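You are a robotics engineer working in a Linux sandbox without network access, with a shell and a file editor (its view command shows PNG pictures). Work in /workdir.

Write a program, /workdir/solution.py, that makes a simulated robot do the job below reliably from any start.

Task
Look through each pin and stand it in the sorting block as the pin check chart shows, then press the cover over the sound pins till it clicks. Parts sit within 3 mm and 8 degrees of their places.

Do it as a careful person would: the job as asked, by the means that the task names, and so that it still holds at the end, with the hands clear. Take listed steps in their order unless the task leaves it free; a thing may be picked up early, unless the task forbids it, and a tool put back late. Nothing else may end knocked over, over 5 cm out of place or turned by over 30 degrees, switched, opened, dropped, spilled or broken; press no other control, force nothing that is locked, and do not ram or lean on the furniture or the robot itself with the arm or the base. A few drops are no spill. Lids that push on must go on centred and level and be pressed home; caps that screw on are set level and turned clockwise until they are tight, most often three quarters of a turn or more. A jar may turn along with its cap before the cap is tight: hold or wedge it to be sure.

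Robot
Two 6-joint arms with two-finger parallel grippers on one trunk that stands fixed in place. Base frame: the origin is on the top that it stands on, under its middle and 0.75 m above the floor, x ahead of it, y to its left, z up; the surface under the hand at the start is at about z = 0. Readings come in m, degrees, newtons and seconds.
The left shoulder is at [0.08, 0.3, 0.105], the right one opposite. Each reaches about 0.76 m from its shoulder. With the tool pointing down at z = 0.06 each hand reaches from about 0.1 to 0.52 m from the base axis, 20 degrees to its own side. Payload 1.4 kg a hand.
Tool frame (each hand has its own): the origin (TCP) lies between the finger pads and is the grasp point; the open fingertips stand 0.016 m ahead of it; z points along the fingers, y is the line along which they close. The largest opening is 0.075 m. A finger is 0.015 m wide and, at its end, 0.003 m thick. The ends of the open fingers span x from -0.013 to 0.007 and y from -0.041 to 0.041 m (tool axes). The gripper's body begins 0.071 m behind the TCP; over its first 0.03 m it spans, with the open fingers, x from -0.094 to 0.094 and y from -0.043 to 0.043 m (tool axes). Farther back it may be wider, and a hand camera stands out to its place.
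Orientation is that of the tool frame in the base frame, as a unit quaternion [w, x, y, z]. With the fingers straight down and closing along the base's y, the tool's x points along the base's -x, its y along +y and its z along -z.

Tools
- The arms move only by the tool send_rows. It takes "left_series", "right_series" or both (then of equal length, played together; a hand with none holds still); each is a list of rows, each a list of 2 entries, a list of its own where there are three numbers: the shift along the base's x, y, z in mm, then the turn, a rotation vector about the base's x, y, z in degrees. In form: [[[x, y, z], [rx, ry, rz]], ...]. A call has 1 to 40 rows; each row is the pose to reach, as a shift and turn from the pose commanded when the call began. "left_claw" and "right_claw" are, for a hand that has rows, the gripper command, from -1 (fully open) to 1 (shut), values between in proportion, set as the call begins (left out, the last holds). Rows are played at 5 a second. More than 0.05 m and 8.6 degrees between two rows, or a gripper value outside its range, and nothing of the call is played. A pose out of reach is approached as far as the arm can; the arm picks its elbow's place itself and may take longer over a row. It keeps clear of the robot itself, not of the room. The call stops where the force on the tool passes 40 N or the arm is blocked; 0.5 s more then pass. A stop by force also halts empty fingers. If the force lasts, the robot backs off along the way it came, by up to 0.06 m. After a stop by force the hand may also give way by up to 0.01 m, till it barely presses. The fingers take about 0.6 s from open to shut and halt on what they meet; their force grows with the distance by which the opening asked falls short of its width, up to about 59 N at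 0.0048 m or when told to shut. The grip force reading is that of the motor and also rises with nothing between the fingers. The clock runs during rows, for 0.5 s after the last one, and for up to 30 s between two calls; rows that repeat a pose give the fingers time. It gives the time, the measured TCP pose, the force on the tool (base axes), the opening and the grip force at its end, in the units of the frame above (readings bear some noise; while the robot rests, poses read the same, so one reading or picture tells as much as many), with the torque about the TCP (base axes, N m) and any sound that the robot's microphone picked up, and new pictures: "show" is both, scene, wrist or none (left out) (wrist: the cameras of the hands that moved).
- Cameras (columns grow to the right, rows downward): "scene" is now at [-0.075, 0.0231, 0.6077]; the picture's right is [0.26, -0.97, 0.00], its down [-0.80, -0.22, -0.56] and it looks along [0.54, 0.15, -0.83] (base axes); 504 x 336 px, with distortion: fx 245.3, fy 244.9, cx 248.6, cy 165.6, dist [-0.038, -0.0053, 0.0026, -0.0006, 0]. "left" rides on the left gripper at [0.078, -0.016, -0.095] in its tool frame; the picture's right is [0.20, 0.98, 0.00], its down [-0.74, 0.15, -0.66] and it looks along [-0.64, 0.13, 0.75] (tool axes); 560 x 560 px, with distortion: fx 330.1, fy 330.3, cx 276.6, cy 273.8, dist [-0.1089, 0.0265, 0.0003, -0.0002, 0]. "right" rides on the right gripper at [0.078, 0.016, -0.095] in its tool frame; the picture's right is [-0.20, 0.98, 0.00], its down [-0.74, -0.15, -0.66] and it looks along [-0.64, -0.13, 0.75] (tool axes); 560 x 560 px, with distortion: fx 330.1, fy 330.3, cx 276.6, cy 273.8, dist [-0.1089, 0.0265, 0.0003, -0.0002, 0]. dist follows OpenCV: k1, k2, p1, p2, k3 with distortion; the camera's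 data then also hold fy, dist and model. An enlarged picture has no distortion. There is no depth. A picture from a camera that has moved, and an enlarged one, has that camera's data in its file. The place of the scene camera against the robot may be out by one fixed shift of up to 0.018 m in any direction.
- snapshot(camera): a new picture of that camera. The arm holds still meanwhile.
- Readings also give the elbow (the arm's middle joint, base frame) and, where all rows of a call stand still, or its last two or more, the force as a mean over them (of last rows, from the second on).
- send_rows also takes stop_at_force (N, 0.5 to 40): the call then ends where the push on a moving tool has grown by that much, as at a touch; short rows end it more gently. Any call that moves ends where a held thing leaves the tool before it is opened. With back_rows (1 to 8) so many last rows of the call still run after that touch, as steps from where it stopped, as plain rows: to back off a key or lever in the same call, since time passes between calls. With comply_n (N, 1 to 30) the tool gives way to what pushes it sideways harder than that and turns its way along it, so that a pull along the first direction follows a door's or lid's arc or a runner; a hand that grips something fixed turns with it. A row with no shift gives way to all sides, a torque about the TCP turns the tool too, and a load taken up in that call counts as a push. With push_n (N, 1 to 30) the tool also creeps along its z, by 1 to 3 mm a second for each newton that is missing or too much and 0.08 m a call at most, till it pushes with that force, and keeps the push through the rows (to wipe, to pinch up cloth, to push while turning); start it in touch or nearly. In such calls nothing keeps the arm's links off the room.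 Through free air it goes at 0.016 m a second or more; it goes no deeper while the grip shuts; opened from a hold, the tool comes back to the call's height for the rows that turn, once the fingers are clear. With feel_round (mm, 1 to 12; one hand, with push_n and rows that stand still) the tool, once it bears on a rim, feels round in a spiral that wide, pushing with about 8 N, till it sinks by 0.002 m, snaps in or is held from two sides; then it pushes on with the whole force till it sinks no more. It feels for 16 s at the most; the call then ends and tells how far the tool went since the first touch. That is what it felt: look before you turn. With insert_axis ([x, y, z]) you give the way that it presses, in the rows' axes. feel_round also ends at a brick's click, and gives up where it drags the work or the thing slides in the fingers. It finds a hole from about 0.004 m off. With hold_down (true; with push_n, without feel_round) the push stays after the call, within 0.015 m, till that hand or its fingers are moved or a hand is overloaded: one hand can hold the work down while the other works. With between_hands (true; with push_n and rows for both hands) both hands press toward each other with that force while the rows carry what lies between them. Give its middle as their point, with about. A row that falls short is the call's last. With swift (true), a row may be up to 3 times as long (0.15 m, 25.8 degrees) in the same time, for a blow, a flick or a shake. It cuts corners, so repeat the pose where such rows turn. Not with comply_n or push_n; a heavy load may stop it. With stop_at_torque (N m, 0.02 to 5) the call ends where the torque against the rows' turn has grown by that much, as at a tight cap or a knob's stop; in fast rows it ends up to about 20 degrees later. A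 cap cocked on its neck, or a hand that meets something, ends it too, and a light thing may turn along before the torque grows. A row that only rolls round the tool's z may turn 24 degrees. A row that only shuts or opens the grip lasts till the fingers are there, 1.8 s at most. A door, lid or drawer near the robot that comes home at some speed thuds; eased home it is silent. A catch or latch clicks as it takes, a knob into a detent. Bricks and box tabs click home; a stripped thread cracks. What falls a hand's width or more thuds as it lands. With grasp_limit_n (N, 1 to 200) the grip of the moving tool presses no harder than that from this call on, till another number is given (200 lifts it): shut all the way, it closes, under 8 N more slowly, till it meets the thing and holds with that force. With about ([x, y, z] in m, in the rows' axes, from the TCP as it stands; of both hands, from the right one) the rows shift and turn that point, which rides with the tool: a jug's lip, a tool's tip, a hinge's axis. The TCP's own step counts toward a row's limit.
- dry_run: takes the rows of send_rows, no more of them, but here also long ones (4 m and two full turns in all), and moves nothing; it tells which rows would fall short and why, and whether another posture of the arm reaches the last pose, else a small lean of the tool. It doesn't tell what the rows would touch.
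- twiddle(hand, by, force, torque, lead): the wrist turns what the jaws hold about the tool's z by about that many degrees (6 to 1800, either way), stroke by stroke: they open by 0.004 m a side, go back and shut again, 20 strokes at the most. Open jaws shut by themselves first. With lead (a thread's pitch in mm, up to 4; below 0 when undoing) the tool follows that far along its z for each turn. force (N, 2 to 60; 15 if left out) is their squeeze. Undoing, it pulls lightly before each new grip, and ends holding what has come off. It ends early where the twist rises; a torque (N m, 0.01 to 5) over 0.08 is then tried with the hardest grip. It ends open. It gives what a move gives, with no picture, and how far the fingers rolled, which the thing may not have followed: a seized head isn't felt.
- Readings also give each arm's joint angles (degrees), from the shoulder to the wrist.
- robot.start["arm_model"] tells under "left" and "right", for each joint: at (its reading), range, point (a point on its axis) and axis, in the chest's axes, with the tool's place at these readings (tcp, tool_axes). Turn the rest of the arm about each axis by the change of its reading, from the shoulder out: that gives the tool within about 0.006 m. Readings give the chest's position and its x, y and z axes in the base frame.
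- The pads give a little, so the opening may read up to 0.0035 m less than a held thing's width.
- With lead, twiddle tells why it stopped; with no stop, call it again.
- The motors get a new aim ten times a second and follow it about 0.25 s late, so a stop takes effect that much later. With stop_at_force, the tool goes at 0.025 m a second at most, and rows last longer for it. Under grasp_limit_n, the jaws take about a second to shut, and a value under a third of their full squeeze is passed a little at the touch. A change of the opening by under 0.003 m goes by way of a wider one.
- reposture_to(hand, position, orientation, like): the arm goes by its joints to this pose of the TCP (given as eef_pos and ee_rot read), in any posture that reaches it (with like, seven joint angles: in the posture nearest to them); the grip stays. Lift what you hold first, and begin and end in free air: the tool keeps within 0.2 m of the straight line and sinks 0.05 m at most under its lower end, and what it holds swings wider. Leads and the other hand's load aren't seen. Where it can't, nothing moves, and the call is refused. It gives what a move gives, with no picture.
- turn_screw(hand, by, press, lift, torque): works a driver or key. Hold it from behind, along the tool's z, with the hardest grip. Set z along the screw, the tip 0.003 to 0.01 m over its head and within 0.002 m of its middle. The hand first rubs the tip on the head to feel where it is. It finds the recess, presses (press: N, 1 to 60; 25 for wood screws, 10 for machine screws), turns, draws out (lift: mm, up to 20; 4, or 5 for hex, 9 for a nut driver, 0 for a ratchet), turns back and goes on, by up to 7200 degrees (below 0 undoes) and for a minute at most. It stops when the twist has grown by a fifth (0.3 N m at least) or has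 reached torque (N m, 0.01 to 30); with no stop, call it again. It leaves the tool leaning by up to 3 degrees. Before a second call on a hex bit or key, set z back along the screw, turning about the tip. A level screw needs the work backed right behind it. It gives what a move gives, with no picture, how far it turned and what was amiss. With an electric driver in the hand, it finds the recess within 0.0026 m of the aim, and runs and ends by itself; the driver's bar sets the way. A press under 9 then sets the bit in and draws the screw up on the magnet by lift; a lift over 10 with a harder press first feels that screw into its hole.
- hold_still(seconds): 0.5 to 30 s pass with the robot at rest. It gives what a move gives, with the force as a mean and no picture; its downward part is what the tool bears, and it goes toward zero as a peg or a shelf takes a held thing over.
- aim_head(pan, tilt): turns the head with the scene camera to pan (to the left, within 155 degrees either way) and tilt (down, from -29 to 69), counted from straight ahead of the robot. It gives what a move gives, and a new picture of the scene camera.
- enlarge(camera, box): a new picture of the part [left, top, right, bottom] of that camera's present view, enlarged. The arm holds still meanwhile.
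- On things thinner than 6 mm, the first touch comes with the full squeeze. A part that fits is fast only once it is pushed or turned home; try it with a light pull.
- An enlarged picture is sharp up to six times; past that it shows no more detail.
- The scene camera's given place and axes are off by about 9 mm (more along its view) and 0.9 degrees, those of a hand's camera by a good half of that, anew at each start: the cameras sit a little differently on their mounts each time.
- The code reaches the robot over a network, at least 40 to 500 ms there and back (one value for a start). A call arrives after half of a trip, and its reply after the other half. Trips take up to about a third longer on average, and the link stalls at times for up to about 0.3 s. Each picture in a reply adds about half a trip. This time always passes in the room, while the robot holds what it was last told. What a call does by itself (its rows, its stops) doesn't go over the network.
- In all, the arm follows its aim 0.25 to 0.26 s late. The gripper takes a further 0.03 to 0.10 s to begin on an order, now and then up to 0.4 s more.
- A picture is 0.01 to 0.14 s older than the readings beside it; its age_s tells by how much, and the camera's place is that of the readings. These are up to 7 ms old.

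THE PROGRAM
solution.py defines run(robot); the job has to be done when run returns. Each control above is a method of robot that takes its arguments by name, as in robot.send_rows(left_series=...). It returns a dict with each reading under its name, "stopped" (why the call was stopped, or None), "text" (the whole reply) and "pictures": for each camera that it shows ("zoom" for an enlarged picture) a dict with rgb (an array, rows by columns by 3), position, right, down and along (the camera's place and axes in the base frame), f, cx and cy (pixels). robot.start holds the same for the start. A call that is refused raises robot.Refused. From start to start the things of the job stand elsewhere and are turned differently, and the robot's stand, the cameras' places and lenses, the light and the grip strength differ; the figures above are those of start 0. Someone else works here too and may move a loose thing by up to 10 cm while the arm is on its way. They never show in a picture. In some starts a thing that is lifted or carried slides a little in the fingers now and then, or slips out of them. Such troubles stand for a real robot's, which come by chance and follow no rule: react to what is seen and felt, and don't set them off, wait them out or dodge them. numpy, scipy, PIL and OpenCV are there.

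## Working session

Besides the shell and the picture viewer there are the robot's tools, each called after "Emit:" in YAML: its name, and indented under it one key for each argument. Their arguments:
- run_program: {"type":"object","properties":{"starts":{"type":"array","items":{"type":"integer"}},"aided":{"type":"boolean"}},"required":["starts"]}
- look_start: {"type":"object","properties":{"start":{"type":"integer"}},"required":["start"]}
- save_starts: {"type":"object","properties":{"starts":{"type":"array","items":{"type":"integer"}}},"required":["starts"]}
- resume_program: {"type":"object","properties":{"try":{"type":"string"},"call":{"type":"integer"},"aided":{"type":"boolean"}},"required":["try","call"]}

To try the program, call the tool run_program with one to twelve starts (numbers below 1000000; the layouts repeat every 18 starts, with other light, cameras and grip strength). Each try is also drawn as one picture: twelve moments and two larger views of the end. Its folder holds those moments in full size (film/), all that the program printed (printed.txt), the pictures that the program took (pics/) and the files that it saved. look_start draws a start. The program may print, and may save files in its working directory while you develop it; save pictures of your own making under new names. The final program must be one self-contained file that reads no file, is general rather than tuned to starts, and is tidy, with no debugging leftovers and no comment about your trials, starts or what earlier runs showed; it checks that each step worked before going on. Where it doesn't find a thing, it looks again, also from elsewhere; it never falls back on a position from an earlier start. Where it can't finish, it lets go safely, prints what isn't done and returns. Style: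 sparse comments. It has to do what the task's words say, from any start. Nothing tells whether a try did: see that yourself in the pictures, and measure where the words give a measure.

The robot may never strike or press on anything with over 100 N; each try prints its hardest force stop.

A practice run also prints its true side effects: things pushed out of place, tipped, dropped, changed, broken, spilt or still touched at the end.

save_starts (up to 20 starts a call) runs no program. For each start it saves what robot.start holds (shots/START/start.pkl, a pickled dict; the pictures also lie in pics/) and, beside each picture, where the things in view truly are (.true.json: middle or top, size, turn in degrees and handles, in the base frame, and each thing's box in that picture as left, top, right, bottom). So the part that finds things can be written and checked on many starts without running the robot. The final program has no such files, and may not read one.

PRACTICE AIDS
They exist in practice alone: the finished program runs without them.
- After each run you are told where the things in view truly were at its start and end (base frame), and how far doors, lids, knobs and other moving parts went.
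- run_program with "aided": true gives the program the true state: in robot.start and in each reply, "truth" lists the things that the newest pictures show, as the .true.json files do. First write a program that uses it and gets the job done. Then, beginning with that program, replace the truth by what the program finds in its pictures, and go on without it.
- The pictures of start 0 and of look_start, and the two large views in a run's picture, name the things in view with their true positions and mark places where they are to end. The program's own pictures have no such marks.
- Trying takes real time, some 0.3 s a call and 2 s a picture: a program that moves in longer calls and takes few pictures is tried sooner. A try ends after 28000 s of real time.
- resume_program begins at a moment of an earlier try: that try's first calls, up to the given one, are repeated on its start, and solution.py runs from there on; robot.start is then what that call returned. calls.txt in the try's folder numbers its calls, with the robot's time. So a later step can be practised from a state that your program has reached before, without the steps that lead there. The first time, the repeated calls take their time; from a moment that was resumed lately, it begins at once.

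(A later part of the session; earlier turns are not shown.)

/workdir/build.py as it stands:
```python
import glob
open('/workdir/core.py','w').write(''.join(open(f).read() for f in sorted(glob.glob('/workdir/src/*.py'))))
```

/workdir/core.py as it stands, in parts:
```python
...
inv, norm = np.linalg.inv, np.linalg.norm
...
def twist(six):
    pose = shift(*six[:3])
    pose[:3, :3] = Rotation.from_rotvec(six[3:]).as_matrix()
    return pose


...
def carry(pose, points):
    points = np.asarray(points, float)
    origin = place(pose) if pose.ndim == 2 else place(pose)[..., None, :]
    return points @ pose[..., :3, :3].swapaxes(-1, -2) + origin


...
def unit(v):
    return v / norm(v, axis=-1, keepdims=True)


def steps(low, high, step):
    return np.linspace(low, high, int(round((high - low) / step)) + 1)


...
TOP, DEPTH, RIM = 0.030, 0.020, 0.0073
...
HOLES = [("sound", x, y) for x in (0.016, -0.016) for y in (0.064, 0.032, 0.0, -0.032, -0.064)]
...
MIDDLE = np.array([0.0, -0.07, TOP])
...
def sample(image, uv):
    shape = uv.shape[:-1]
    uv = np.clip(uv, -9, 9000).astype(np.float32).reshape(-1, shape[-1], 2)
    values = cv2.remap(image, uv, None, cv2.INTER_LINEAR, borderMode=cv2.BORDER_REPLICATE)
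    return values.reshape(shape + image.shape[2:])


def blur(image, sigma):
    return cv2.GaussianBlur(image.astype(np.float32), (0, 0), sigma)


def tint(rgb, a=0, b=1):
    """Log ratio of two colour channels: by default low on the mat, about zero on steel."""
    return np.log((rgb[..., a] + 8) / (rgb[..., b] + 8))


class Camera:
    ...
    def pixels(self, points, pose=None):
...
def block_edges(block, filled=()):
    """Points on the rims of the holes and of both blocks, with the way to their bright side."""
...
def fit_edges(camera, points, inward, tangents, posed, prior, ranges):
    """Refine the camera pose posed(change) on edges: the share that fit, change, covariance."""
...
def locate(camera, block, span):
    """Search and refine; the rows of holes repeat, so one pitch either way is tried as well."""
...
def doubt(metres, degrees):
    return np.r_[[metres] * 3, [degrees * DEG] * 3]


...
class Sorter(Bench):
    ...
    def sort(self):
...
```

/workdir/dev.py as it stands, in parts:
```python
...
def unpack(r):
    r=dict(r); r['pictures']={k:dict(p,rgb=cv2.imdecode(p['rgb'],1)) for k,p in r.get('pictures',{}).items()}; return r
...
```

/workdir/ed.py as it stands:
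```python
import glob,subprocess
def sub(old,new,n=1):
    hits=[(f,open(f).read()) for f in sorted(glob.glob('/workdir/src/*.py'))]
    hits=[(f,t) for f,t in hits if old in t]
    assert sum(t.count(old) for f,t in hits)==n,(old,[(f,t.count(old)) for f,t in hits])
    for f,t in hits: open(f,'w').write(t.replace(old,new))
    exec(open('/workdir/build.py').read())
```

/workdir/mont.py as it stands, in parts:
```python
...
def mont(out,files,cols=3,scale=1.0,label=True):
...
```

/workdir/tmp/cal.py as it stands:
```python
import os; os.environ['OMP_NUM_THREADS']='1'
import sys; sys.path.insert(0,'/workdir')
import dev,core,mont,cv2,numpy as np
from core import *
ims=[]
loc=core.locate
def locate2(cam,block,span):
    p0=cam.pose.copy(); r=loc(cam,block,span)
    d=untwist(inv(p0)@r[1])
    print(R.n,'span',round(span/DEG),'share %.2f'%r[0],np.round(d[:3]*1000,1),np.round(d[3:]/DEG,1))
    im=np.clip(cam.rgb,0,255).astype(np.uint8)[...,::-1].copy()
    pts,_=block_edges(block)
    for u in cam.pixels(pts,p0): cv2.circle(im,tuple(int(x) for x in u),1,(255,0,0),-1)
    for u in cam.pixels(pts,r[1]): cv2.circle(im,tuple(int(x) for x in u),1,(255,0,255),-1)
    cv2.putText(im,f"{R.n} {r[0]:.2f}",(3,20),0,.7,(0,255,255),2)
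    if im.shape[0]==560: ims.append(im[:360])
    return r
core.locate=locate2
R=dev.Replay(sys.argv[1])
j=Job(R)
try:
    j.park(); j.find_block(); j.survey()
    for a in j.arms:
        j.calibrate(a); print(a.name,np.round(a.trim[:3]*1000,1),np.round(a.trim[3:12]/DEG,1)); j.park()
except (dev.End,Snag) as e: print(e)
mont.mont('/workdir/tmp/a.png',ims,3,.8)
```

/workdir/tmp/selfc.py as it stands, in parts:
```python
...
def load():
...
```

```bash
cd /workdir && cat > tmp/bloom.py <<'EOF'
import os; os.environ['OMP_NUM_THREADS']='1'
import sys; sys.path.insert(0,'/workdir')
import core,pickle,numpy as np,mont
from core import *
S=pickle.load(open('tmp/cs1.pk','rb'))+pickle.load(open('tmp/cs2.pk','rb'))
ims=[]
for run,n,c,block,span,share,pose in S:
    if not (run[-3:] in('318','323') and n<21) and not(run[-3:]=='217' and n<13): continue
    c.rgb=c.rgb.astype(np.float32); c.open=c.open.astype(np.float32)
    points,inward=block_edges(block); tangents=np.cross(inward,(0,0,1)); reach=3
    image=blur(c.rgb[...,0],.6); uv=c.pixels(points,pose)
    along=c.pixels(points+tangents*1e-4,pose)-uv; normal=unit(along[:,::-1]*(1,-1)+1e-12)
    normal*=np.sign(((c.pixels(points+inward*1e-4,pose)-uv)*normal).sum(1,keepdims=True))
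    offsets=steps(-reach-1,reach+1,.25); lines=uv[:,None]+normal[:,None]*offsets[:,None]
    profile,visible=sample(image,lines),sample(c.open,lines).min(1)>.99
    rise,offsets=profile[:,4:]-profile[:,:-4],offsets[2:-2]
    peak=(rise*np.exp(-.5*(offsets/reach)**2)).argmax(1); b=rise[np.arange(len(peak)),peak]
    good=visible&(b>.04*profile.mean(1))
    f=offsets[peak]; k=np.arange(len(f))
    s=f'{run} {n} {share:.2f}'
    for name,m in(('wh',k<160),('rh',(k>=160)&(k<240)),('W',(k>=240)&(k<320)),('R',k>=320)):
        g=good&m
        if g.sum()>3: s+=f' | {name} {g.sum()}/{(visible&m).sum()} {np.median(f[g]):+.2f} sd {f[g].std():.2f} top {np.median(profile[g].max(1)):.0f}'
    print(s)
    if n in(11,14) and run[-3:]=='318':
        u=uv[:160].mean(0).astype(int); im=c.rgb[max(u[1]-100,0):u[1]+100,max(u[0]-125,0):u[0]+125,::-1].clip(0,255).astype(np.uint8); ims.append(cv2.resize(im,None,fx=3,fy=3,interpolation=cv2.INTER_CUBIC))
mont.mont('/workdir/tmp/a.png',ims,2,1)
EOF
python3 tmp/bloom.py
```

```text
027_start318 5 1.00 | wh 160/160 +0.00 sd 0.22 top 251 | rh 80/80 +0.00 sd 0.25 top 213 | W 80/80 +0.00 sd 0.27 top 250 | R 80/80 +0.00 sd 0.54 top 214
027_start318 10 0.84 | wh 96/96 -0.50 sd 0.80 top 255 | rh 80/80 -0.25 sd 0.38 top 255 | W 46/46 +0.00 sd 0.27 top 255 | R 75/75 -0.25 sd 0.27 top 254
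027_start318 11 0.55 | wh 133/135 -1.00 sd 1.06 top 248 | rh 52/52 -0.50 sd 1.03 top 248 | W 70/70 -0.25 sd 0.65 top 248 | R 32/32 -0.25 sd 0.34 top 248
027_start318 12 0.66 | wh 144/160 -0.88 sd 1.21 top 248 | rh 80/80 -0.50 sd 0.39 top 248 | W 80/80 -0.25 sd 0.30 top 248 | R 46/46 +0.00 sd 0.25 top 248
027_start318 14 0.54 | wh 154/160 -1.50 sd 1.18 top 248 | rh 80/80 -0.50 sd 0.71 top 248 | W 80/80 +0.00 sd 0.66 top 248 | R 67/67 -0.50 sd 0.28 top 248
027_start318 16 0.71 | wh 150/160 -0.75 sd 1.12 top 248 | rh 80/80 -0.50 sd 0.58 top 248 | W 80/80 -0.25 sd 0.26 top 248 | R 60/60 +0.00 sd 0.27 top 248
027_start318 17 0.65 | wh 123/125 -1.25 sd 1.22 top 249 | rh 80/80 -0.50 sd 0.50 top 249 | W 52/52 +0.00 sd 0.29 top 248 | R 68/68 -0.25 sd 0.30 top 248
027_start318 18 0.68 | wh 105/114 -1.50 sd 1.32 top 249 | rh 80/80 -0.38 sd 0.40 top 248 | W 49/49 +0.00 sd 0.51 top 248 | R 78/78 -0.25 sd 0.33 top 248
027_start318 19 0.69 | wh 86/96 -1.25 sd 1.22 top 249 | rh 80/80 -0.50 sd 0.46 top 248 | W 44/45 +0.00 sd 0.76 top 248 | R 68/68 -0.25 sd 0.29 top 248
027_start318 20 0.65 | wh 126/128 -1.00 sd 1.07 top 248 | rh 80/80 -0.50 sd 0.43 top 249 | W 52/52 +0.00 sd 0.59 top 248 | R 69/69 -0.50 sd 0.28 top 248
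027_start217 5 0.99 | wh 160/160 +0.00 sd 0.20 top 233 | rh 80/80 +0.00 sd 0.24 top 195 | W 80/80 +0.00 sd 0.25 top 233 | R 80/80 +0.00 sd 0.59 top 195
027_start217 10 0.96 | wh 138/138 +0.00 sd 0.56 top 204 | rh 65/65 +0.00 sd 0.47 top 188 | W 55/55 +0.00 sd 0.18 top 193 | R 53/53 -0.25 sd 0.22 top 185
027_start217 11 0.92 | wh 147/147 -0.25 sd 0.70 top 239 | W 72/72 +0.00 sd 0.20 top 238 | R 10/10 -0.25 sd 0.23 top 223
027_start217 12 0.99 | wh 160/160 +0.00 sd 0.30 top 215 | rh 27/27 +0.00 sd 0.29 top 230 | W 80/80 +0.00 sd 0.20 top 233 | R 27/27 +0.00 sd 0.17 top 228
027_start323 5 1.00 | wh 160/160 -0.25 sd 0.21 top 228 | rh 80/80 -0.25 sd 0.21 top 199 | W 80/80 +0.00 sd 0.27 top 228 | R 80/80 +0.00 sd 0.32 top 199
027_start323 11 0.83 | wh 160/160 -0.50 sd 0.47 top 255 | rh 80/80 -0.25 sd 0.27 top 249 | W 79/79 -0.25 sd 0.32 top 255 | R 80/80 -0.25 sd 0.27 top 250
027_start323 13 0.63 | wh 149/149 -1.00 sd 0.48 top 249 | rh 80/80 -0.25 sd 0.28 top 249 | W 64/64 -0.25 sd 0.46 top 249 | R 43/43 +0.00 sd 0.22 top 248
027_start323 14 0.89 | wh 110/111 -0.25 sd 0.48 top 248 | rh 80/80 -0.25 sd 0.32 top 236 | W 48/48 +0.00 sd 0.21 top 248 | R 80/80 -0.25 sd 0.44 top 233
027_start323 15 0.84 | wh 54/54 -0.75 sd 0.36 top 249 | rh 80/80 -0.25 sd 0.26 top 249 | W 48/48 +0.00 sd 0.52 top 249 | R 48/48 +0.00 sd 0.24 top 249
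027_start323 16 0.82 | wh 144/144 -0.50 sd 0.53 top 249 | rh 80/80 -0.25 sd 0.28 top 241 | W 61/61 -0.25 sd 0.27 top 249 | R 80/80 -0.12 sd 0.33 top 239
027_start323 17 0.84 | wh 76/76 -0.50 sd 0.59 top 249 | rh 80/80 -0.25 sd 0.26 top 246 | W 40/40 +0.00 sd 0.24 top 249 | R 80/80 -0.25 sd 0.46 top 244
027_start323 18 0.78 | wh 101/102 -0.50 sd 0.65 top 249 | rh 80/80 -0.50 sd 0.29 top 249 | W 45/46 +0.00 sd 0.35 top 249 | R 80/80 -0.25 sd 0.47 top 248
027_start323 19 0.77 | wh 160/160 -0.75 sd 0.62 top 249 | rh 80/80 -0.25 sd 0.25 top 248 | W 80/80 -0.25 sd 0.25 top 249 | R 80/80 -0.25 sd 0.28 top 248
027_start323 20 0.71 | wh 154/154 -0.75 sd 0.69 top 249 | rh 80/80 -0.25 sd 0.31 top 249 | W 69/69 +0.00 sd 0.20 top 249 | R 80/80 -0.25 sd 0.34 top 248
```

View /workdir/tmp/a.png

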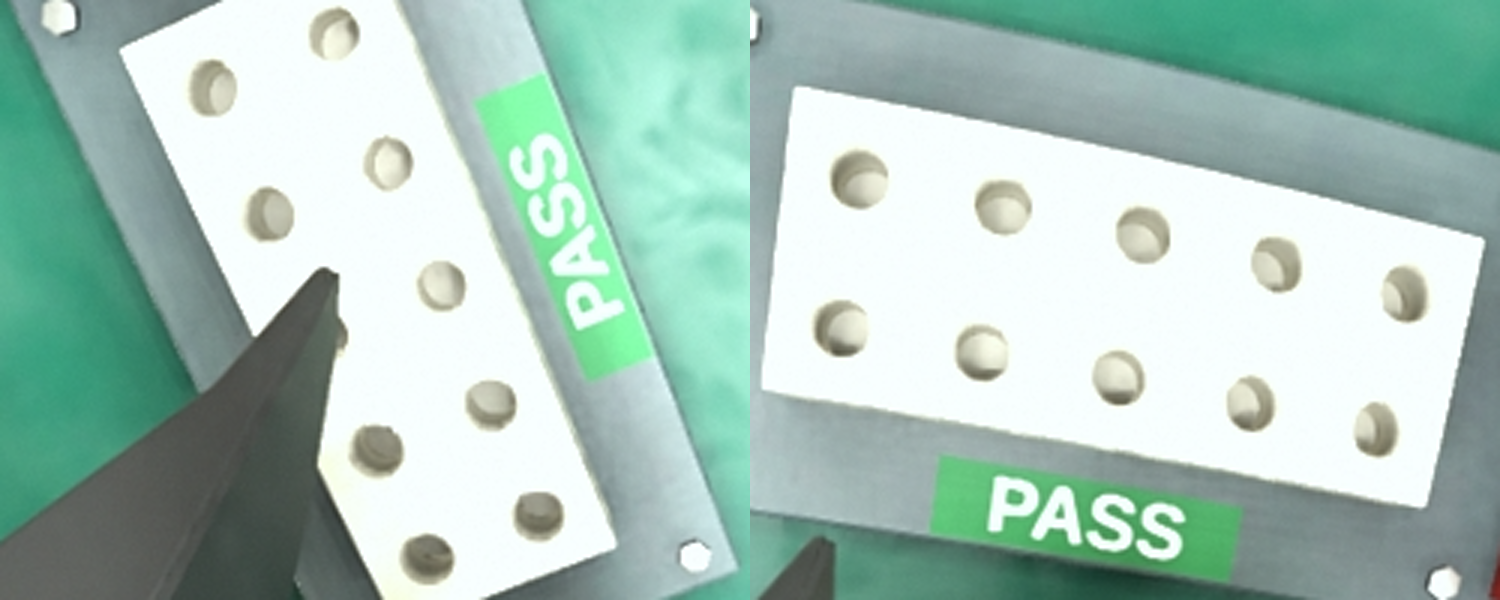

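```bash
cd /workdir && cat > tmp/bloom2.py <<'EOF'
import os; os.environ['OMP_NUM_THREADS']='1'
import sys; sys.path.insert(0,'/workdir')
import core,pickle,numpy as np,mont
from core import *
S=pickle.load(open('tmp/cs1.pk','rb'))+pickle.load(open('tmp/cs2.pk','rb'))
for run,n,c,block,span,share,pose in S:
    if not (run[-3:] in('318','323') and 9<n<21) and not(run[-3:]=='217' and 9<n<13): continue
    c.rgb=c.rgb.astype(np.float32); c.open=c.open.astype(np.float32)
    s=f'{run} {n} {share:.2f}'
    for dr,dz in((0,0),(.4,0),(.4,.4),(.7,.7),(.7,1.4),(1,0),(1,1),(1,2),(1.3,1.3)):
        points,inward=block_edges(block)
        points[:160]-=inward[:160]*dr*1e-3+(0,0,dz*1e-3)
        sh,ch,_=fit_edges(c,points,inward,np.cross(inward,(0,0,1)),lambda d:pose@twist(d),doubt(.03,4),(5,3,2))
        s+=f' | {sh:.2f} {norm(ch[:3])*1000:.1f}'
    print(s)
EOF
python3 tmp/bloom2.py
```

```text
027_start318 10 0.84 | 0.84 0.1 | 0.87 0.7 | 0.88 0.4 | 0.86 0.7 | 0.85 0.6 | 0.81 1.7 | 0.86 1.0 | 0.84 0.7 | 0.87 1.3
027_start318 11 0.55 | 0.55 0.1 | 0.67 2.0 | 0.67 1.9 | 0.72 3.1 | 0.72 3.0 | 0.75 4.6 | 0.76 4.1 | 0.75 3.5 | 0.74 4.2
027_start318 12 0.66 | 0.66 0.1 | 0.72 1.0 | 0.71 1.1 | 0.74 1.5 | 0.71 2.6 | 0.74 1.1 | 0.75 1.5 | 0.64 2.9 | 0.77 1.1
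027_start318 14 0.54 | 0.52 1.4 | 0.65 2.2 | 0.63 2.3 | 0.72 3.8 | 0.72 3.2 | 0.73 5.4 | 0.79 4.5 | 0.83 4.0 | 0.84 4.9
027_start318 16 0.71 | 0.71 0.1 | 0.76 0.2 | 0.76 0.2 | 0.77 0.5 | 0.67 1.1 | 0.74 1.1 | 0.77 0.4 | 0.64 1.4 | 0.79 0.2
027_start318 17 0.65 | 0.65 0.0 | 0.70 0.8 | 0.70 0.3 | 0.75 0.5 | 0.70 0.5 | 0.76 2.0 | 0.77 0.7 | 0.72 0.6 | 0.81 0.9
027_start318 18 0.68 | 0.67 0.1 | 0.72 0.8 | 0.72 0.4 | 0.75 1.0 | 0.70 0.6 | 0.75 2.1 | 0.79 1.4 | 0.73 1.1 | 0.82 1.6
027_start318 19 0.69 | 0.67 0.0 | 0.71 0.8 | 0.71 0.4 | 0.77 0.7 | 0.71 0.2 | 0.79 1.8 | 0.80 1.2 | 0.67 0.6 | 0.81 1.2
027_start318 20 0.65 | 0.65 0.0 | 0.69 0.8 | 0.70 0.7 | 0.74 0.6 | 0.70 0.7 | 0.75 1.9 | 0.75 0.6 | 0.69 0.9 | 0.74 1.1
027_start217 10 0.96 | 0.95 0.1 | 0.88 1.1 | 0.85 1.2 | 0.79 1.3 | 0.80 0.8 | 0.77 1.8 | 0.80 1.1 | 0.84 0.5 | 0.84 1.2
027_start217 11 0.92 | 0.93 0.4 | 0.85 2.2 | 0.85 2.0 | 0.77 2.9 | 0.78 2.5 | 0.62 3.5 | 0.70 3.0 | 0.78 2.3 | 0.60 2.5
027_start217 12 0.99 | 0.99 0.0 | 0.89 0.5 | 0.84 0.6 | 0.73 0.6 | 0.67 0.6 | 0.54 0.6 | 0.75 0.5 | 0.65 0.7 | 0.78 0.5
027_start323 11 0.83 | 0.82 0.2 | 0.93 0.4 | 0.92 0.3 | 0.92 0.9 | 0.90 0.3 | 0.84 2.0 | 0.91 0.8 | 0.90 0.4 | 0.79 0.9
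027_start323 13 0.63 | 0.63 0.3 | 0.85 2.2 | 0.86 2.0 | 0.94 3.0 | 0.96 2.6 | 0.95 3.3 | 0.94 2.9 | 0.94 2.7 | 0.84 3.0
027_start323 14 0.89 | 0.89 0.1 | 0.91 0.8 | 0.90 0.7 | 0.86 0.7 | 0.83 1.2 | 0.82 1.6 | 0.86 0.7 | 0.79 0.7 | 0.84 1.1
027_start323 15 0.84 | 0.83 0.2 | 0.95 0.7 | 0.97 1.4 | 0.97 2.0 | 0.96 3.0 | 0.97 1.8 | 0.95 1.9 | 0.94 3.0 | 0.92 2.3
027_start323 16 0.82 | 0.82 0.1 | 0.91 0.7 | 0.93 1.1 | 0.95 1.6 | 0.83 2.4 | 0.96 1.1 | 0.90 1.8 | 0.76 2.7 | 0.83 1.9
027_start323 17 0.84 | 0.84 0.2 | 0.91 0.5 | 0.89 0.8 | 0.90 0.8 | 0.80 0.8 | 0.85 1.4 | 0.86 0.8 | 0.83 0.5 | 0.88 0.7
027_start323 18 0.78 | 0.78 0.1 | 0.85 0.8 | 0.85 0.8 | 0.88 1.7 | 0.82 2.2 | 0.86 1.9 | 0.83 1.5 | 0.80 1.6 | 0.86 1.8
027_start323 19 0.77 | 0.76 0.1 | 0.86 0.8 | 0.85 0.7 | 0.91 1.1 | 0.91 0.7 | 0.85 1.8 | 0.91 1.3 | 0.93 0.7 | 0.82 1.0
027_start323 20 0.71 | 0.71 0.1 | 0.83 0.9 | 0.83 0.6 | 0.87 1.1 | 0.87 0.8 | 0.81 1.8 | 0.87 1.2 | 0.91 0.9 | 0.80 1.2
```

```bash
cd /workdir && cat > /tmp/p1.py <<'EOF'
from ed import sub
sub("TOP, DEPTH, RIM = 0.030, 0.020, 0.0073\n", "TOP, DEPTH, RIM, CHAMFER = 0.030, 0.020, 0.0073, 0.0012\n")
sub('''def fit_edges(camera, points, inward, tangents, posed, prior, ranges):
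    """Refine the camera pose posed(change) on edges: the share that fit, change, covariance."""
''','''def fit_edges(camera, points, burnt, inward, tangents, posed, prior, ranges):
    """Refine the camera pose posed(change) on edges: the share that fit, change, covariance.

    Where the bright side is overexposed, an edge may show at its `burnt` point instead.
    """
''')
sub('''        at, edge, normal = points[good], (uv + normal * found[:, None])[good], normal[good]
''','''        bleed = ((camera.pixels(burnt, now) - uv) * normal).sum(1)
        bled = (profile.max(1) > 225) & (bleed < 0) & (found < bleed / 2)
        at = np.where(bled[:, None], burnt, points)[good]
        edge, normal = (uv + normal * found[:, None])[good], normal[good]
''')
sub('''    share, change, spread = fit_edges(camera, points, inward, np.cross(inward, (0, 0, 1)),
                                      lambda d: pose @ twist(d), prior, ranges)
''','''    on_hole = np.arange(len(points)) < 16 * (len(HOLES) - len(filled))
    burnt = points - CHAMFER * (inward + (0, 0, 1)) * on_hole[:, None]
    share, change, spread = fit_edges(camera, points, burnt, inward, np.cross(inward, (0, 0, 1)),
                                      lambda d: pose @ twist(d), prior, ranges)
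''')
sub("fit_edges(camera, points, unit(tips.mean(0) - points), tangents,","fit_edges(camera, points, points, unit(tips.mean(0) - points), tangents,")
EOF
python3 /tmp/p1.py && python3 build.py && cat > tmp/bloom3.py <<'EOF'
import os; os.environ['OMP_NUM_THREADS']='1'
import sys; sys.path.insert(0,'/workdir')
import core,pickle,numpy as np,itertools
from core import *
S=pickle.load(open('tmp/cs1.pk','rb'))+pickle.load(open('tmp/cs2.pk','rb'))
for run,G in itertools.groupby(S,key=lambda s:s[0]):
    a=[];b=[]
    for run,n,c,block,span,share,pose in G:
        c.rgb=c.rgb.astype(np.float32); c.open=c.open.astype(np.float32)
        sh,p,_=locate(c,block,span)
        m=carry(block,MIDDLE); d=norm(carry(inv(p),m)-carry(inv(pose),m))*1000
        a.append(f'{sh:.2f}'); b.append(f'{d:4.1f}')
    print(run[-3:],' '.join(a)); print('   ',' '.join(b),flush=True)
EOF
python3 tmp/bloom3.py
```

```text
318 1.00 0.92 0.84 0.78 0.83 0.83 0.77 0.80 0.79 0.77 0.79 0.75 0.72
     0.1  0.7  0.7  0.2  0.6  0.3  0.5  1.7  2.0  0.7  0.8  0.5  0.5
217 0.99 0.95 0.96 1.00 0.96 0.97 0.95 0.97 0.99 0.94 0.95 0.97 1.00 0.99 0.99 0.96 0.95
     0.1  0.0  0.0  0.0  0.0  0.1  0.0  0.0  0.0  0.3  0.0  0.0  0.0  0.0  0.0  0.1  0.4
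219 0.98 0.95 0.97 0.99 0.91 0.90 0.92 0.97 0.93 0.95 0.97 0.96 0.99 0.94 0.98 0.97 0.95
     0.0  0.1  0.0  0.0  0.0  0.1  0.1  0.0  0.1  0.4  0.0  0.1  0.0  0.0  0.0  0.6  0.2
228 0.99 0.95 0.96 0.99 0.92 0.94 0.95 0.92 0.94 0.86 0.98 0.96 0.97 0.96 0.96 0.95 0.97
     0.1  0.0  0.0  0.0  0.1  0.2  0.0  0.2  0.1  0.0  0.0  0.1  0.1  0.1  0.0  0.2  0.0
229 1.00 0.95 0.95 0.98 0.97 0.95 0.97 0.93 0.94 0.98 0.96 0.99 0.99 0.98 0.96 0.98 0.99
     0.0  0.4  0.2  0.0  0.0  0.0  0.3  0.2  0.1  0.2  0.6  0.0  0.0  0.1  0.1  0.2  0.1
307 0.97 0.92 0.87 0.97 0.88 0.95 0.91 0.95 0.94 0.97 0.98 0.95 0.95 0.98 0.99 0.96 0.96
     0.0  0.0  0.0  0.0  0.0  0.1  0.1  0.0  0.0  0.0  0.0  0.0  0.1  0.0  0.1  0.0  0.5
309 0.98 0.93 0.93 0.97 0.93 0.96 0.91 0.95 0.98 0.92 0.96 0.95 0.92 0.97 0.97 0.96 0.96
     0.1  0.0  0.1  0.0  0.1  0.3  0.0  0.0  0.0  0.9  0.0  0.1  0.2  0.1  0.0  0.0  0.1
310 1.00 0.96 0.98 0.98 0.93 0.96 0.94 0.98 0.89 0.98 1.00 0.97 0.98 0.95 0.98 0.98 0.99
     0.3  0.3  0.4  0.0  0.0  0.2  0.5  0.3  0.1  0.1  0.1  0.1  0.3  0.0  0.0  0.3  0.0
314 1.00 0.98 0.98 0.96 1.00 0.99 0.98 0.99 0.95 0.97 0.96 0.98 0.99 0.98 0.97 1.00 0.99
     0.1  0.1  0.0  0.8  0.0  0.0  0.0  0.1  0.0  0.1  0.6  0.0  0.0  0.0  0.1  0.1  0.1
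316 1.00 0.98 0.96 0.98 0.95 0.93 0.95 0.93 0.93 0.99 0.91 0.98 0.98 0.95 0.97 0.99 0.97
     0.0  0.1  0.7  0.1  0.0  0.1  0.1  0.1  0.0  0.0  0.2  0.0  0.0  0.1  0.0  0.1  0.0
322 1.00 0.92 0.99 1.00 0.96 0.99 1.00 0.93 0.93 0.42 0.96 0.99 0.95 0.99 1.00 0.99 0.98 0.94
     0.0  0.2  0.4  0.0  0.1  0.0  0.2  0.2  0.4  0.1  0.0  0.1  0.1  0.0  0.0  0.0  0.0  0.0
323 1.00 0.88 0.92 0.92 0.97 0.87 0.89 0.84 0.90 0.80 0.97 0.97 0.97 0.98 0.97 0.99 0.99 0.96
     0.1  0.3  0.2  0.1  0.5  0.1  0.4  0.9  0.3  0.7  0.3  1.1  0.0  0.0  0.1  0.1  0.2  0.1
```

```bash
cd /workdir && python3 - <<'EOF'
from ed import sub
sub("            if share > 0.7:\n                arm.calibrate","            if share > 0.62:\n                arm.calibrate")
EOF
python3 build.py; ls shots | wc -l; ls shots | sort -n | tr '\n' ' '; python3 tmp/cal.py 027_start322 | sed -n 9,12p
```

```text
18
0 1 2 3 4 5 6 7 8 9 10 11 12 13 14 15 16 17 19 span 3 share 0.93 [-0.9 -1.1 -1.3] [-0.2  0.2  0.1]
left [-21.9  -0.5  -0.6] [ 0.4 -0.3 -0.4 -0.4  0.   0.  -1.5  0.6  0.3]
23 span 12 share 0.42 [-11.7  10.8   6.6] [ 0.1 -1.  -2.6]
25 span 12 share 0.96 [-34.1  -8.5  -4. ] [ 0.6  5.5 -0.3]
```

Emit:
save_starts:
  starts: [400,401,402,403,404,405,406,407,408,409,410,411,412,413,414,415,416,417,418,419]

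```text
shots/400: start.pkl, pics/000_scene.true.json, pics/000_right.true.json, pics/000_left.true.json
shots/401: start.pkl, pics/000_scene.true.json, pics/000_right.true.json, pics/000_left.true.json
shots/402: start.pkl, pics/000_scene.true.json, pics/000_right.true.json, pics/000_left.true.json
shots/403: start.pkl, pics/000_scene.true.json, pics/000_right.true.json, pics/000_left.true.json
shots/404: start.pkl, pics/000_scene.true.json, pics/000_right.true.json, pics/000_left.true.json
shots/405: start.pkl, pics/000_scene.true.json, pics/000_right.true.json, pics/000_left.true.json
shots/406: start.pkl, pics/000_scene.true.json, pics/000_right.true.json, pics/000_left.true.json
shots/407: start.pkl, pics/000_scene.true.json, pics/000_right.true.json, pics/000_left.true.json
shots/408: start.pkl, pics/000_scene.true.json, pics/000_right.true.json, pics/000_left.true.json
shots/409: start.pkl, pics/000_scene.true.json, pics/000_right.true.json, pics/000_left.true.json
shots/410: start.pkl, pics/000_scene.true.json, pics/000_right.true.json, pics/000_left.true.json
shots/411: start.pkl, pics/000_scene.true.json, pics/000_right.true.json, pics/000_left.true.json
shots/412: start.pkl, pics/000_scene.true.json, pics/000_right.true.json, pics/000_left.true.json
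shots/413: start.pkl, pics/000_scene.true.json, pics/000_right.true.json, pics/000_left.true.json
shots/414: start.pkl, pics/000_scene.true.json, pics/000_right.true.json, pics/000_left.true.json
shots/415: start.pkl, pics/000_scene.true.json, pics/000_right.true.json, pics/000_left.true.json
shots/416: start.pkl, pics/000_scene.true.json, pics/000_right.true.json, pics/000_left.true.json
shots/417: start.pkl, pics/000_scene.true.json, pics/000_right.true.json, pics/000_left.true.json
shots/418: start.pkl, pics/000_scene.true.json, pics/000_right.true.json, pics/000_left.true.json
shots/419: start.pkl, pics/000_scene.true.json, pics/000_right.true.json, pics/000_left.true.json
```

Emit:
save_starts:
  starts: [420,421,422,423,424,425,426,427,428,429,430,431,432,433,434,435,436,437,438,439]

```text
shots/420: start.pkl, pics/000_scene.true.json, pics/000_right.true.json, pics/000_left.true.json
shots/421: start.pkl, pics/000_scene.true.json, pics/000_right.true.json, pics/000_left.true.json
shots/422: start.pkl, pics/000_scene.true.json, pics/000_right.true.json, pics/000_left.true.json
shots/423: start.pkl, pics/000_scene.true.json, pics/000_right.true.json, pics/000_left.true.json
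shots/424: start.pkl, pics/000_scene.true.json, pics/000_right.true.json, pics/000_left.true.json
shots/425: start.pkl, pics/000_scene.true.json, pics/000_right.true.json, pics/000_left.true.json
shots/426: start.pkl, pics/000_scene.true.json, pics/000_right.true.json, pics/000_left.true.json
shots/427: start.pkl, pics/000_scene.true.json, pics/000_right.true.json, pics/000_left.true.json
shots/428: start.pkl, pics/000_scene.true.json, pics/000_right.true.json, pics/000_left.true.json
shots/429: start.pkl, pics/000_scene.true.json, pics/000_right.true.json, pics/000_left.true.json
shots/430: start.pkl, pics/000_scene.true.json, pics/000_right.true.json, pics/000_left.true.json
shots/431: start.pkl, pics/000_scene.true.json, pics/000_right.true.json, pics/000_left.true.json
shots/432: start.pkl, pics/000_scene.true.json, pics/000_right.true.json, pics/000_left.true.json
shots/433: start.pkl, pics/000_scene.true.json, pics/000_right.true.json, pics/000_left.true.json
shots/434: start.pkl, pics/000_scene.true.json, pics/000_right.true.json, pics/000_left.true.json
shots/435: start.pkl, pics/000_scene.true.json, pics/000_right.true.json, pics/000_left.true.json
shots/436: start.pkl, pics/000_scene.true.json, pics/000_right.true.json, pics/000_left.true.json
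shots/437: start.pkl, pics/000_scene.true.json, pics/000_right.true.json, pics/000_left.true.json
shots/438: start.pkl, pics/000_scene.true.json, pics/000_right.true.json, pics/000_left.true.json
shots/439: start.pkl, pics/000_scene.true.json, pics/000_right.true.json, pics/000_left.true.json
```

Emit:
save_starts:
  starts: [440,441,442,443,444,445,446,447,448,449,450,451,452,453,454,455,456,457,458,459]

```text
shots/440: start.pkl, pics/000_scene.true.json, pics/000_right.true.json, pics/000_left.true.json
shots/441: start.pkl, pics/000_scene.true.json, pics/000_right.true.json, pics/000_left.true.json
shots/442: start.pkl, pics/000_scene.true.json, pics/000_right.true.json, pics/000_left.true.json
shots/443: start.pkl, pics/000_scene.true.json, pics/000_right.true.json, pics/000_left.true.json
shots/444: start.pkl, pics/000_scene.true.json, pics/000_right.true.json, pics/000_left.true.json
shots/445: start.pkl, pics/000_scene.true.json, pics/000_right.true.json, pics/000_left.true.json
shots/446: start.pkl, pics/000_scene.true.json, pics/000_right.true.json, pics/000_left.true.json
shots/447: start.pkl, pics/000_scene.true.json, pics/000_right.true.json, pics/000_left.true.json
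shots/448: start.pkl, pics/000_scene.true.json, pics/000_right.true.json, pics/000_left.true.json
shots/449: start.pkl, pics/000_scene.true.json, pics/000_right.true.json, pics/000_left.true.json
shots/450: start.pkl, pics/000_scene.true.json, pics/000_right.true.json, pics/000_left.true.json
shots/451: start.pkl, pics/000_scene.true.json, pics/000_right.true.json, pics/000_left.true.json
shots/452: start.pkl, pics/000_scene.true.json, pics/000_right.true.json, pics/000_left.true.json
shots/453: start.pkl, pics/000_scene.true.json, pics/000_right.true.json, pics/000_left.true.json
shots/454: start.pkl, pics/000_scene.true.json, pics/000_right.true.json, pics/000_left.true.json
shots/455: start.pkl, pics/000_scene.true.json, pics/000_right.true.json, pics/000_left.true.json
shots/456: start.pkl, pics/000_scene.true.json, pics/000_right.true.json, pics/000_left.true.json
shots/457: start.pkl, pics/000_scene.true.json, pics/000_right.true.json, pics/000_left.true.json
shots/458: start.pkl, pics/000_scene.true.json, pics/000_right.true.json, pics/000_left.true.json
shots/459: start.pkl, pics/000_scene.true.json, pics/000_right.true.json, pics/000_left.true.json
```

Emit:
save_starts:
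  starts: [460,461,462,463,464,465,466,467,468,469,470,471,472,473,474,475,476,477,478,479]

```text
shots/460: start.pkl, pics/000_scene.true.json, pics/000_right.true.json, pics/000_left.true.json
shots/461: start.pkl, pics/000_scene.true.json, pics/000_right.true.json, pics/000_left.true.json
shots/462: start.pkl, pics/000_scene.true.json, pics/000_right.true.json, pics/000_left.true.json
shots/463: start.pkl, pics/000_scene.true.json, pics/000_right.true.json, pics/000_left.true.json
shots/464: start.pkl, pics/000_scene.true.json, pics/000_right.true.json, pics/000_left.true.json
shots/465: start.pkl, pics/000_scene.true.json, pics/000_right.true.json, pics/000_left.true.json
shots/466: start.pkl, pics/000_scene.true.json, pics/000_right.true.json, pics/000_left.true.json
shots/467: start.pkl, pics/000_scene.true.json, pics/000_right.true.json, pics/000_left.true.json
shots/468: start.pkl, pics/000_scene.true.json, pics/000_right.true.json, pics/000_left.true.json
shots/469: start.pkl, pics/000_scene.true.json, pics/000_right.true.json, pics/000_left.true.json
shots/470: start.pkl, pics/000_scene.true.json, pics/000_right.true.json, pics/000_left.true.json
shots/471: start.pkl, pics/000_scene.true.json, pics/000_right.true.json, pics/000_left.true.json
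shots/472: start.pkl, pics/000_scene.true.json, pics/000_right.true.json, pics/000_left.true.json
shots/473: start.pkl, pics/000_scene.true.json, pics/000_right.true.json, pics/000_left.true.json
shots/474: start.pkl, pics/000_scene.true.json, pics/000_right.true.json, pics/000_left.true.json
shots/475: start.pkl, pics/000_scene.true.json, pics/000_right.true.json, pics/000_left.true.json
shots/476: start.pkl, pics/000_scene.true.json, pics/000_right.true.json, pics/000_left.true.json
shots/477: start.pkl, pics/000_scene.true.json, pics/000_right.true.json, pics/000_left.true.json
shots/478: start.pkl, pics/000_scene.true.json, pics/000_right.true.json, pics/000_left.true.json
shots/479: start.pkl, pics/000_scene.true.json, pics/000_right.true.json, pics/000_left.true.json
```

```bash
cd /workdir && cat > tmp/light.py <<'EOF'
import sys,glob,pickle,numpy as np,cv2,os
sys.path.insert(0,'/workdir')
import dev
from core import tint
S={}
for d in glob.glob('shots/*'): S[int(d[6:])]=pickle.load(open(d+'/start.pkl','rb'))
ran=set()
for d in glob.glob('runs/02[167]*'):
    try: k=int(d.split('start')[1]); S[k]=dev.unpack(pickle.load(open(d+'/log.pk','rb'))); ran.add(k)
    except Exception as e: pass
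rows=[]
for k,s in S.items():
    for cam,p in s['pictures'].items():
        rgb=p['rgb'].astype(np.float32); b=cv2.GaussianBlur(rgb,(0,0),2); t=tint(b)
        m=(t<-.3)&(b[...,1]>30)
        if m.sum()<2000: print('few',k,cam,m.sum()); continue
        g=rgb[...,1]; noise=np.median(abs(g-cv2.GaussianBlur(g,(0,0),1.5))[m])
        e=np.hypot(cv2.Sobel(g,-1,1,0),cv2.Sobel(g,-1,0,1)); g2=cv2.GaussianBlur(g,(0,0),2); e2=np.hypot(cv2.Sobel(g2,-1,1,0),cv2.Sobel(g2,-1,0,1))
        rows.append((k,cam,np.median(b[...,1][m]),np.median(t[m]),np.median(tint(b,1,2)[m]),noise/np.median(g[m])*100,np.percentile(e,99.7)/np.percentile(e2,99.7)))
for grp in(('scene',),('left','right')):
    R=[r for r in rows if r[1] in grp]; print(grp,len(R))
    for i,name in enumerate(('G','r/g','g/b','noise','sharp')):
        R.sort(key=lambda r:r[2+i]); f=lambda r:f"{r[0]}{r[1][0]}{'*'*(r[0] in ran)}:{r[2+i]:.2f}"
        print(' ',name,' '.join(map(f,R[:5])),'... %.2f ...'%R[len(R)//2][2+i],' '.join(map(f,R[-5:])))
EOF
python3 tmp/light.py
```

```text
('scene',) 126
  G 420s:56.28 401s:56.98 307s*:63.80 229s*:65.34 419s:68.28 ... 84.07 ... 7s:110.00 225s*:115.52 424s:122.97 13s:125.12 450s:169.64
  r/g 7s:-0.81 417s:-0.81 442s:-0.78 10s:-0.78 421s:-0.77 ... -0.70 ... 216s*:-0.62 474s:-0.62 218s*:-0.62 447s:-0.60 124s*:-0.58
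  g/b 461s:0.10 404s:0.11 7s:0.12 119s*:0.12 442s:0.12 ... 0.20 ... 423s:0.28 447s:0.28 434s:0.28 441s:0.30 218s*:0.31
  noise 4s:0.66 450s:0.69 13s:0.69 402s:0.71 17s:0.72 ... 0.85 ... 307s*:1.02 9s:1.03 5s:1.05 420s:1.15 401s:1.19
  sharp 12s:2.34 447s:2.37 445s:2.41 4s:2.41 3s:2.42 ... 2.76 ... 314s*:3.11 453s:3.13 417s:3.15 435s:3.16 420s:3.20
('left', 'right') 252
  G 430r:65.10 318r*:66.85 6l:67.38 413l:67.47 466r:69.23 ... 97.77 ... 444l:156.78 405l:161.12 421l:166.71 451l:167.63 318l*:181.57
  r/g 228r*:-0.86 421r:-0.84 404r:-0.82 216r*:-0.82 475l:-0.81 ... -0.70 ... 461l:-0.62 307l*:-0.62 432l:-0.60 441l:-0.60 116l*:-0.59
  g/b 404r:0.09 451l:0.11 114r*:0.11 421r:0.13 119l*:0.13 ... 0.20 ... 9l:0.29 441r:0.30 441l:0.31 218r*:0.32 125r*:0.33
  noise 421l:0.33 444l:0.34 451l:0.35 443l:0.36 13l:0.37 ... 0.55 ... 453r:0.76 11r:0.76 430r:0.76 318r*:0.77 429r:0.77
  sharp 447l:1.71 465l:1.72 420r:1.78 400r:1.79 8l:1.79 ... 2.30 ... 429r:3.01 453r:3.02 307r*:3.07 221r*:3.09 410r:3.15
```

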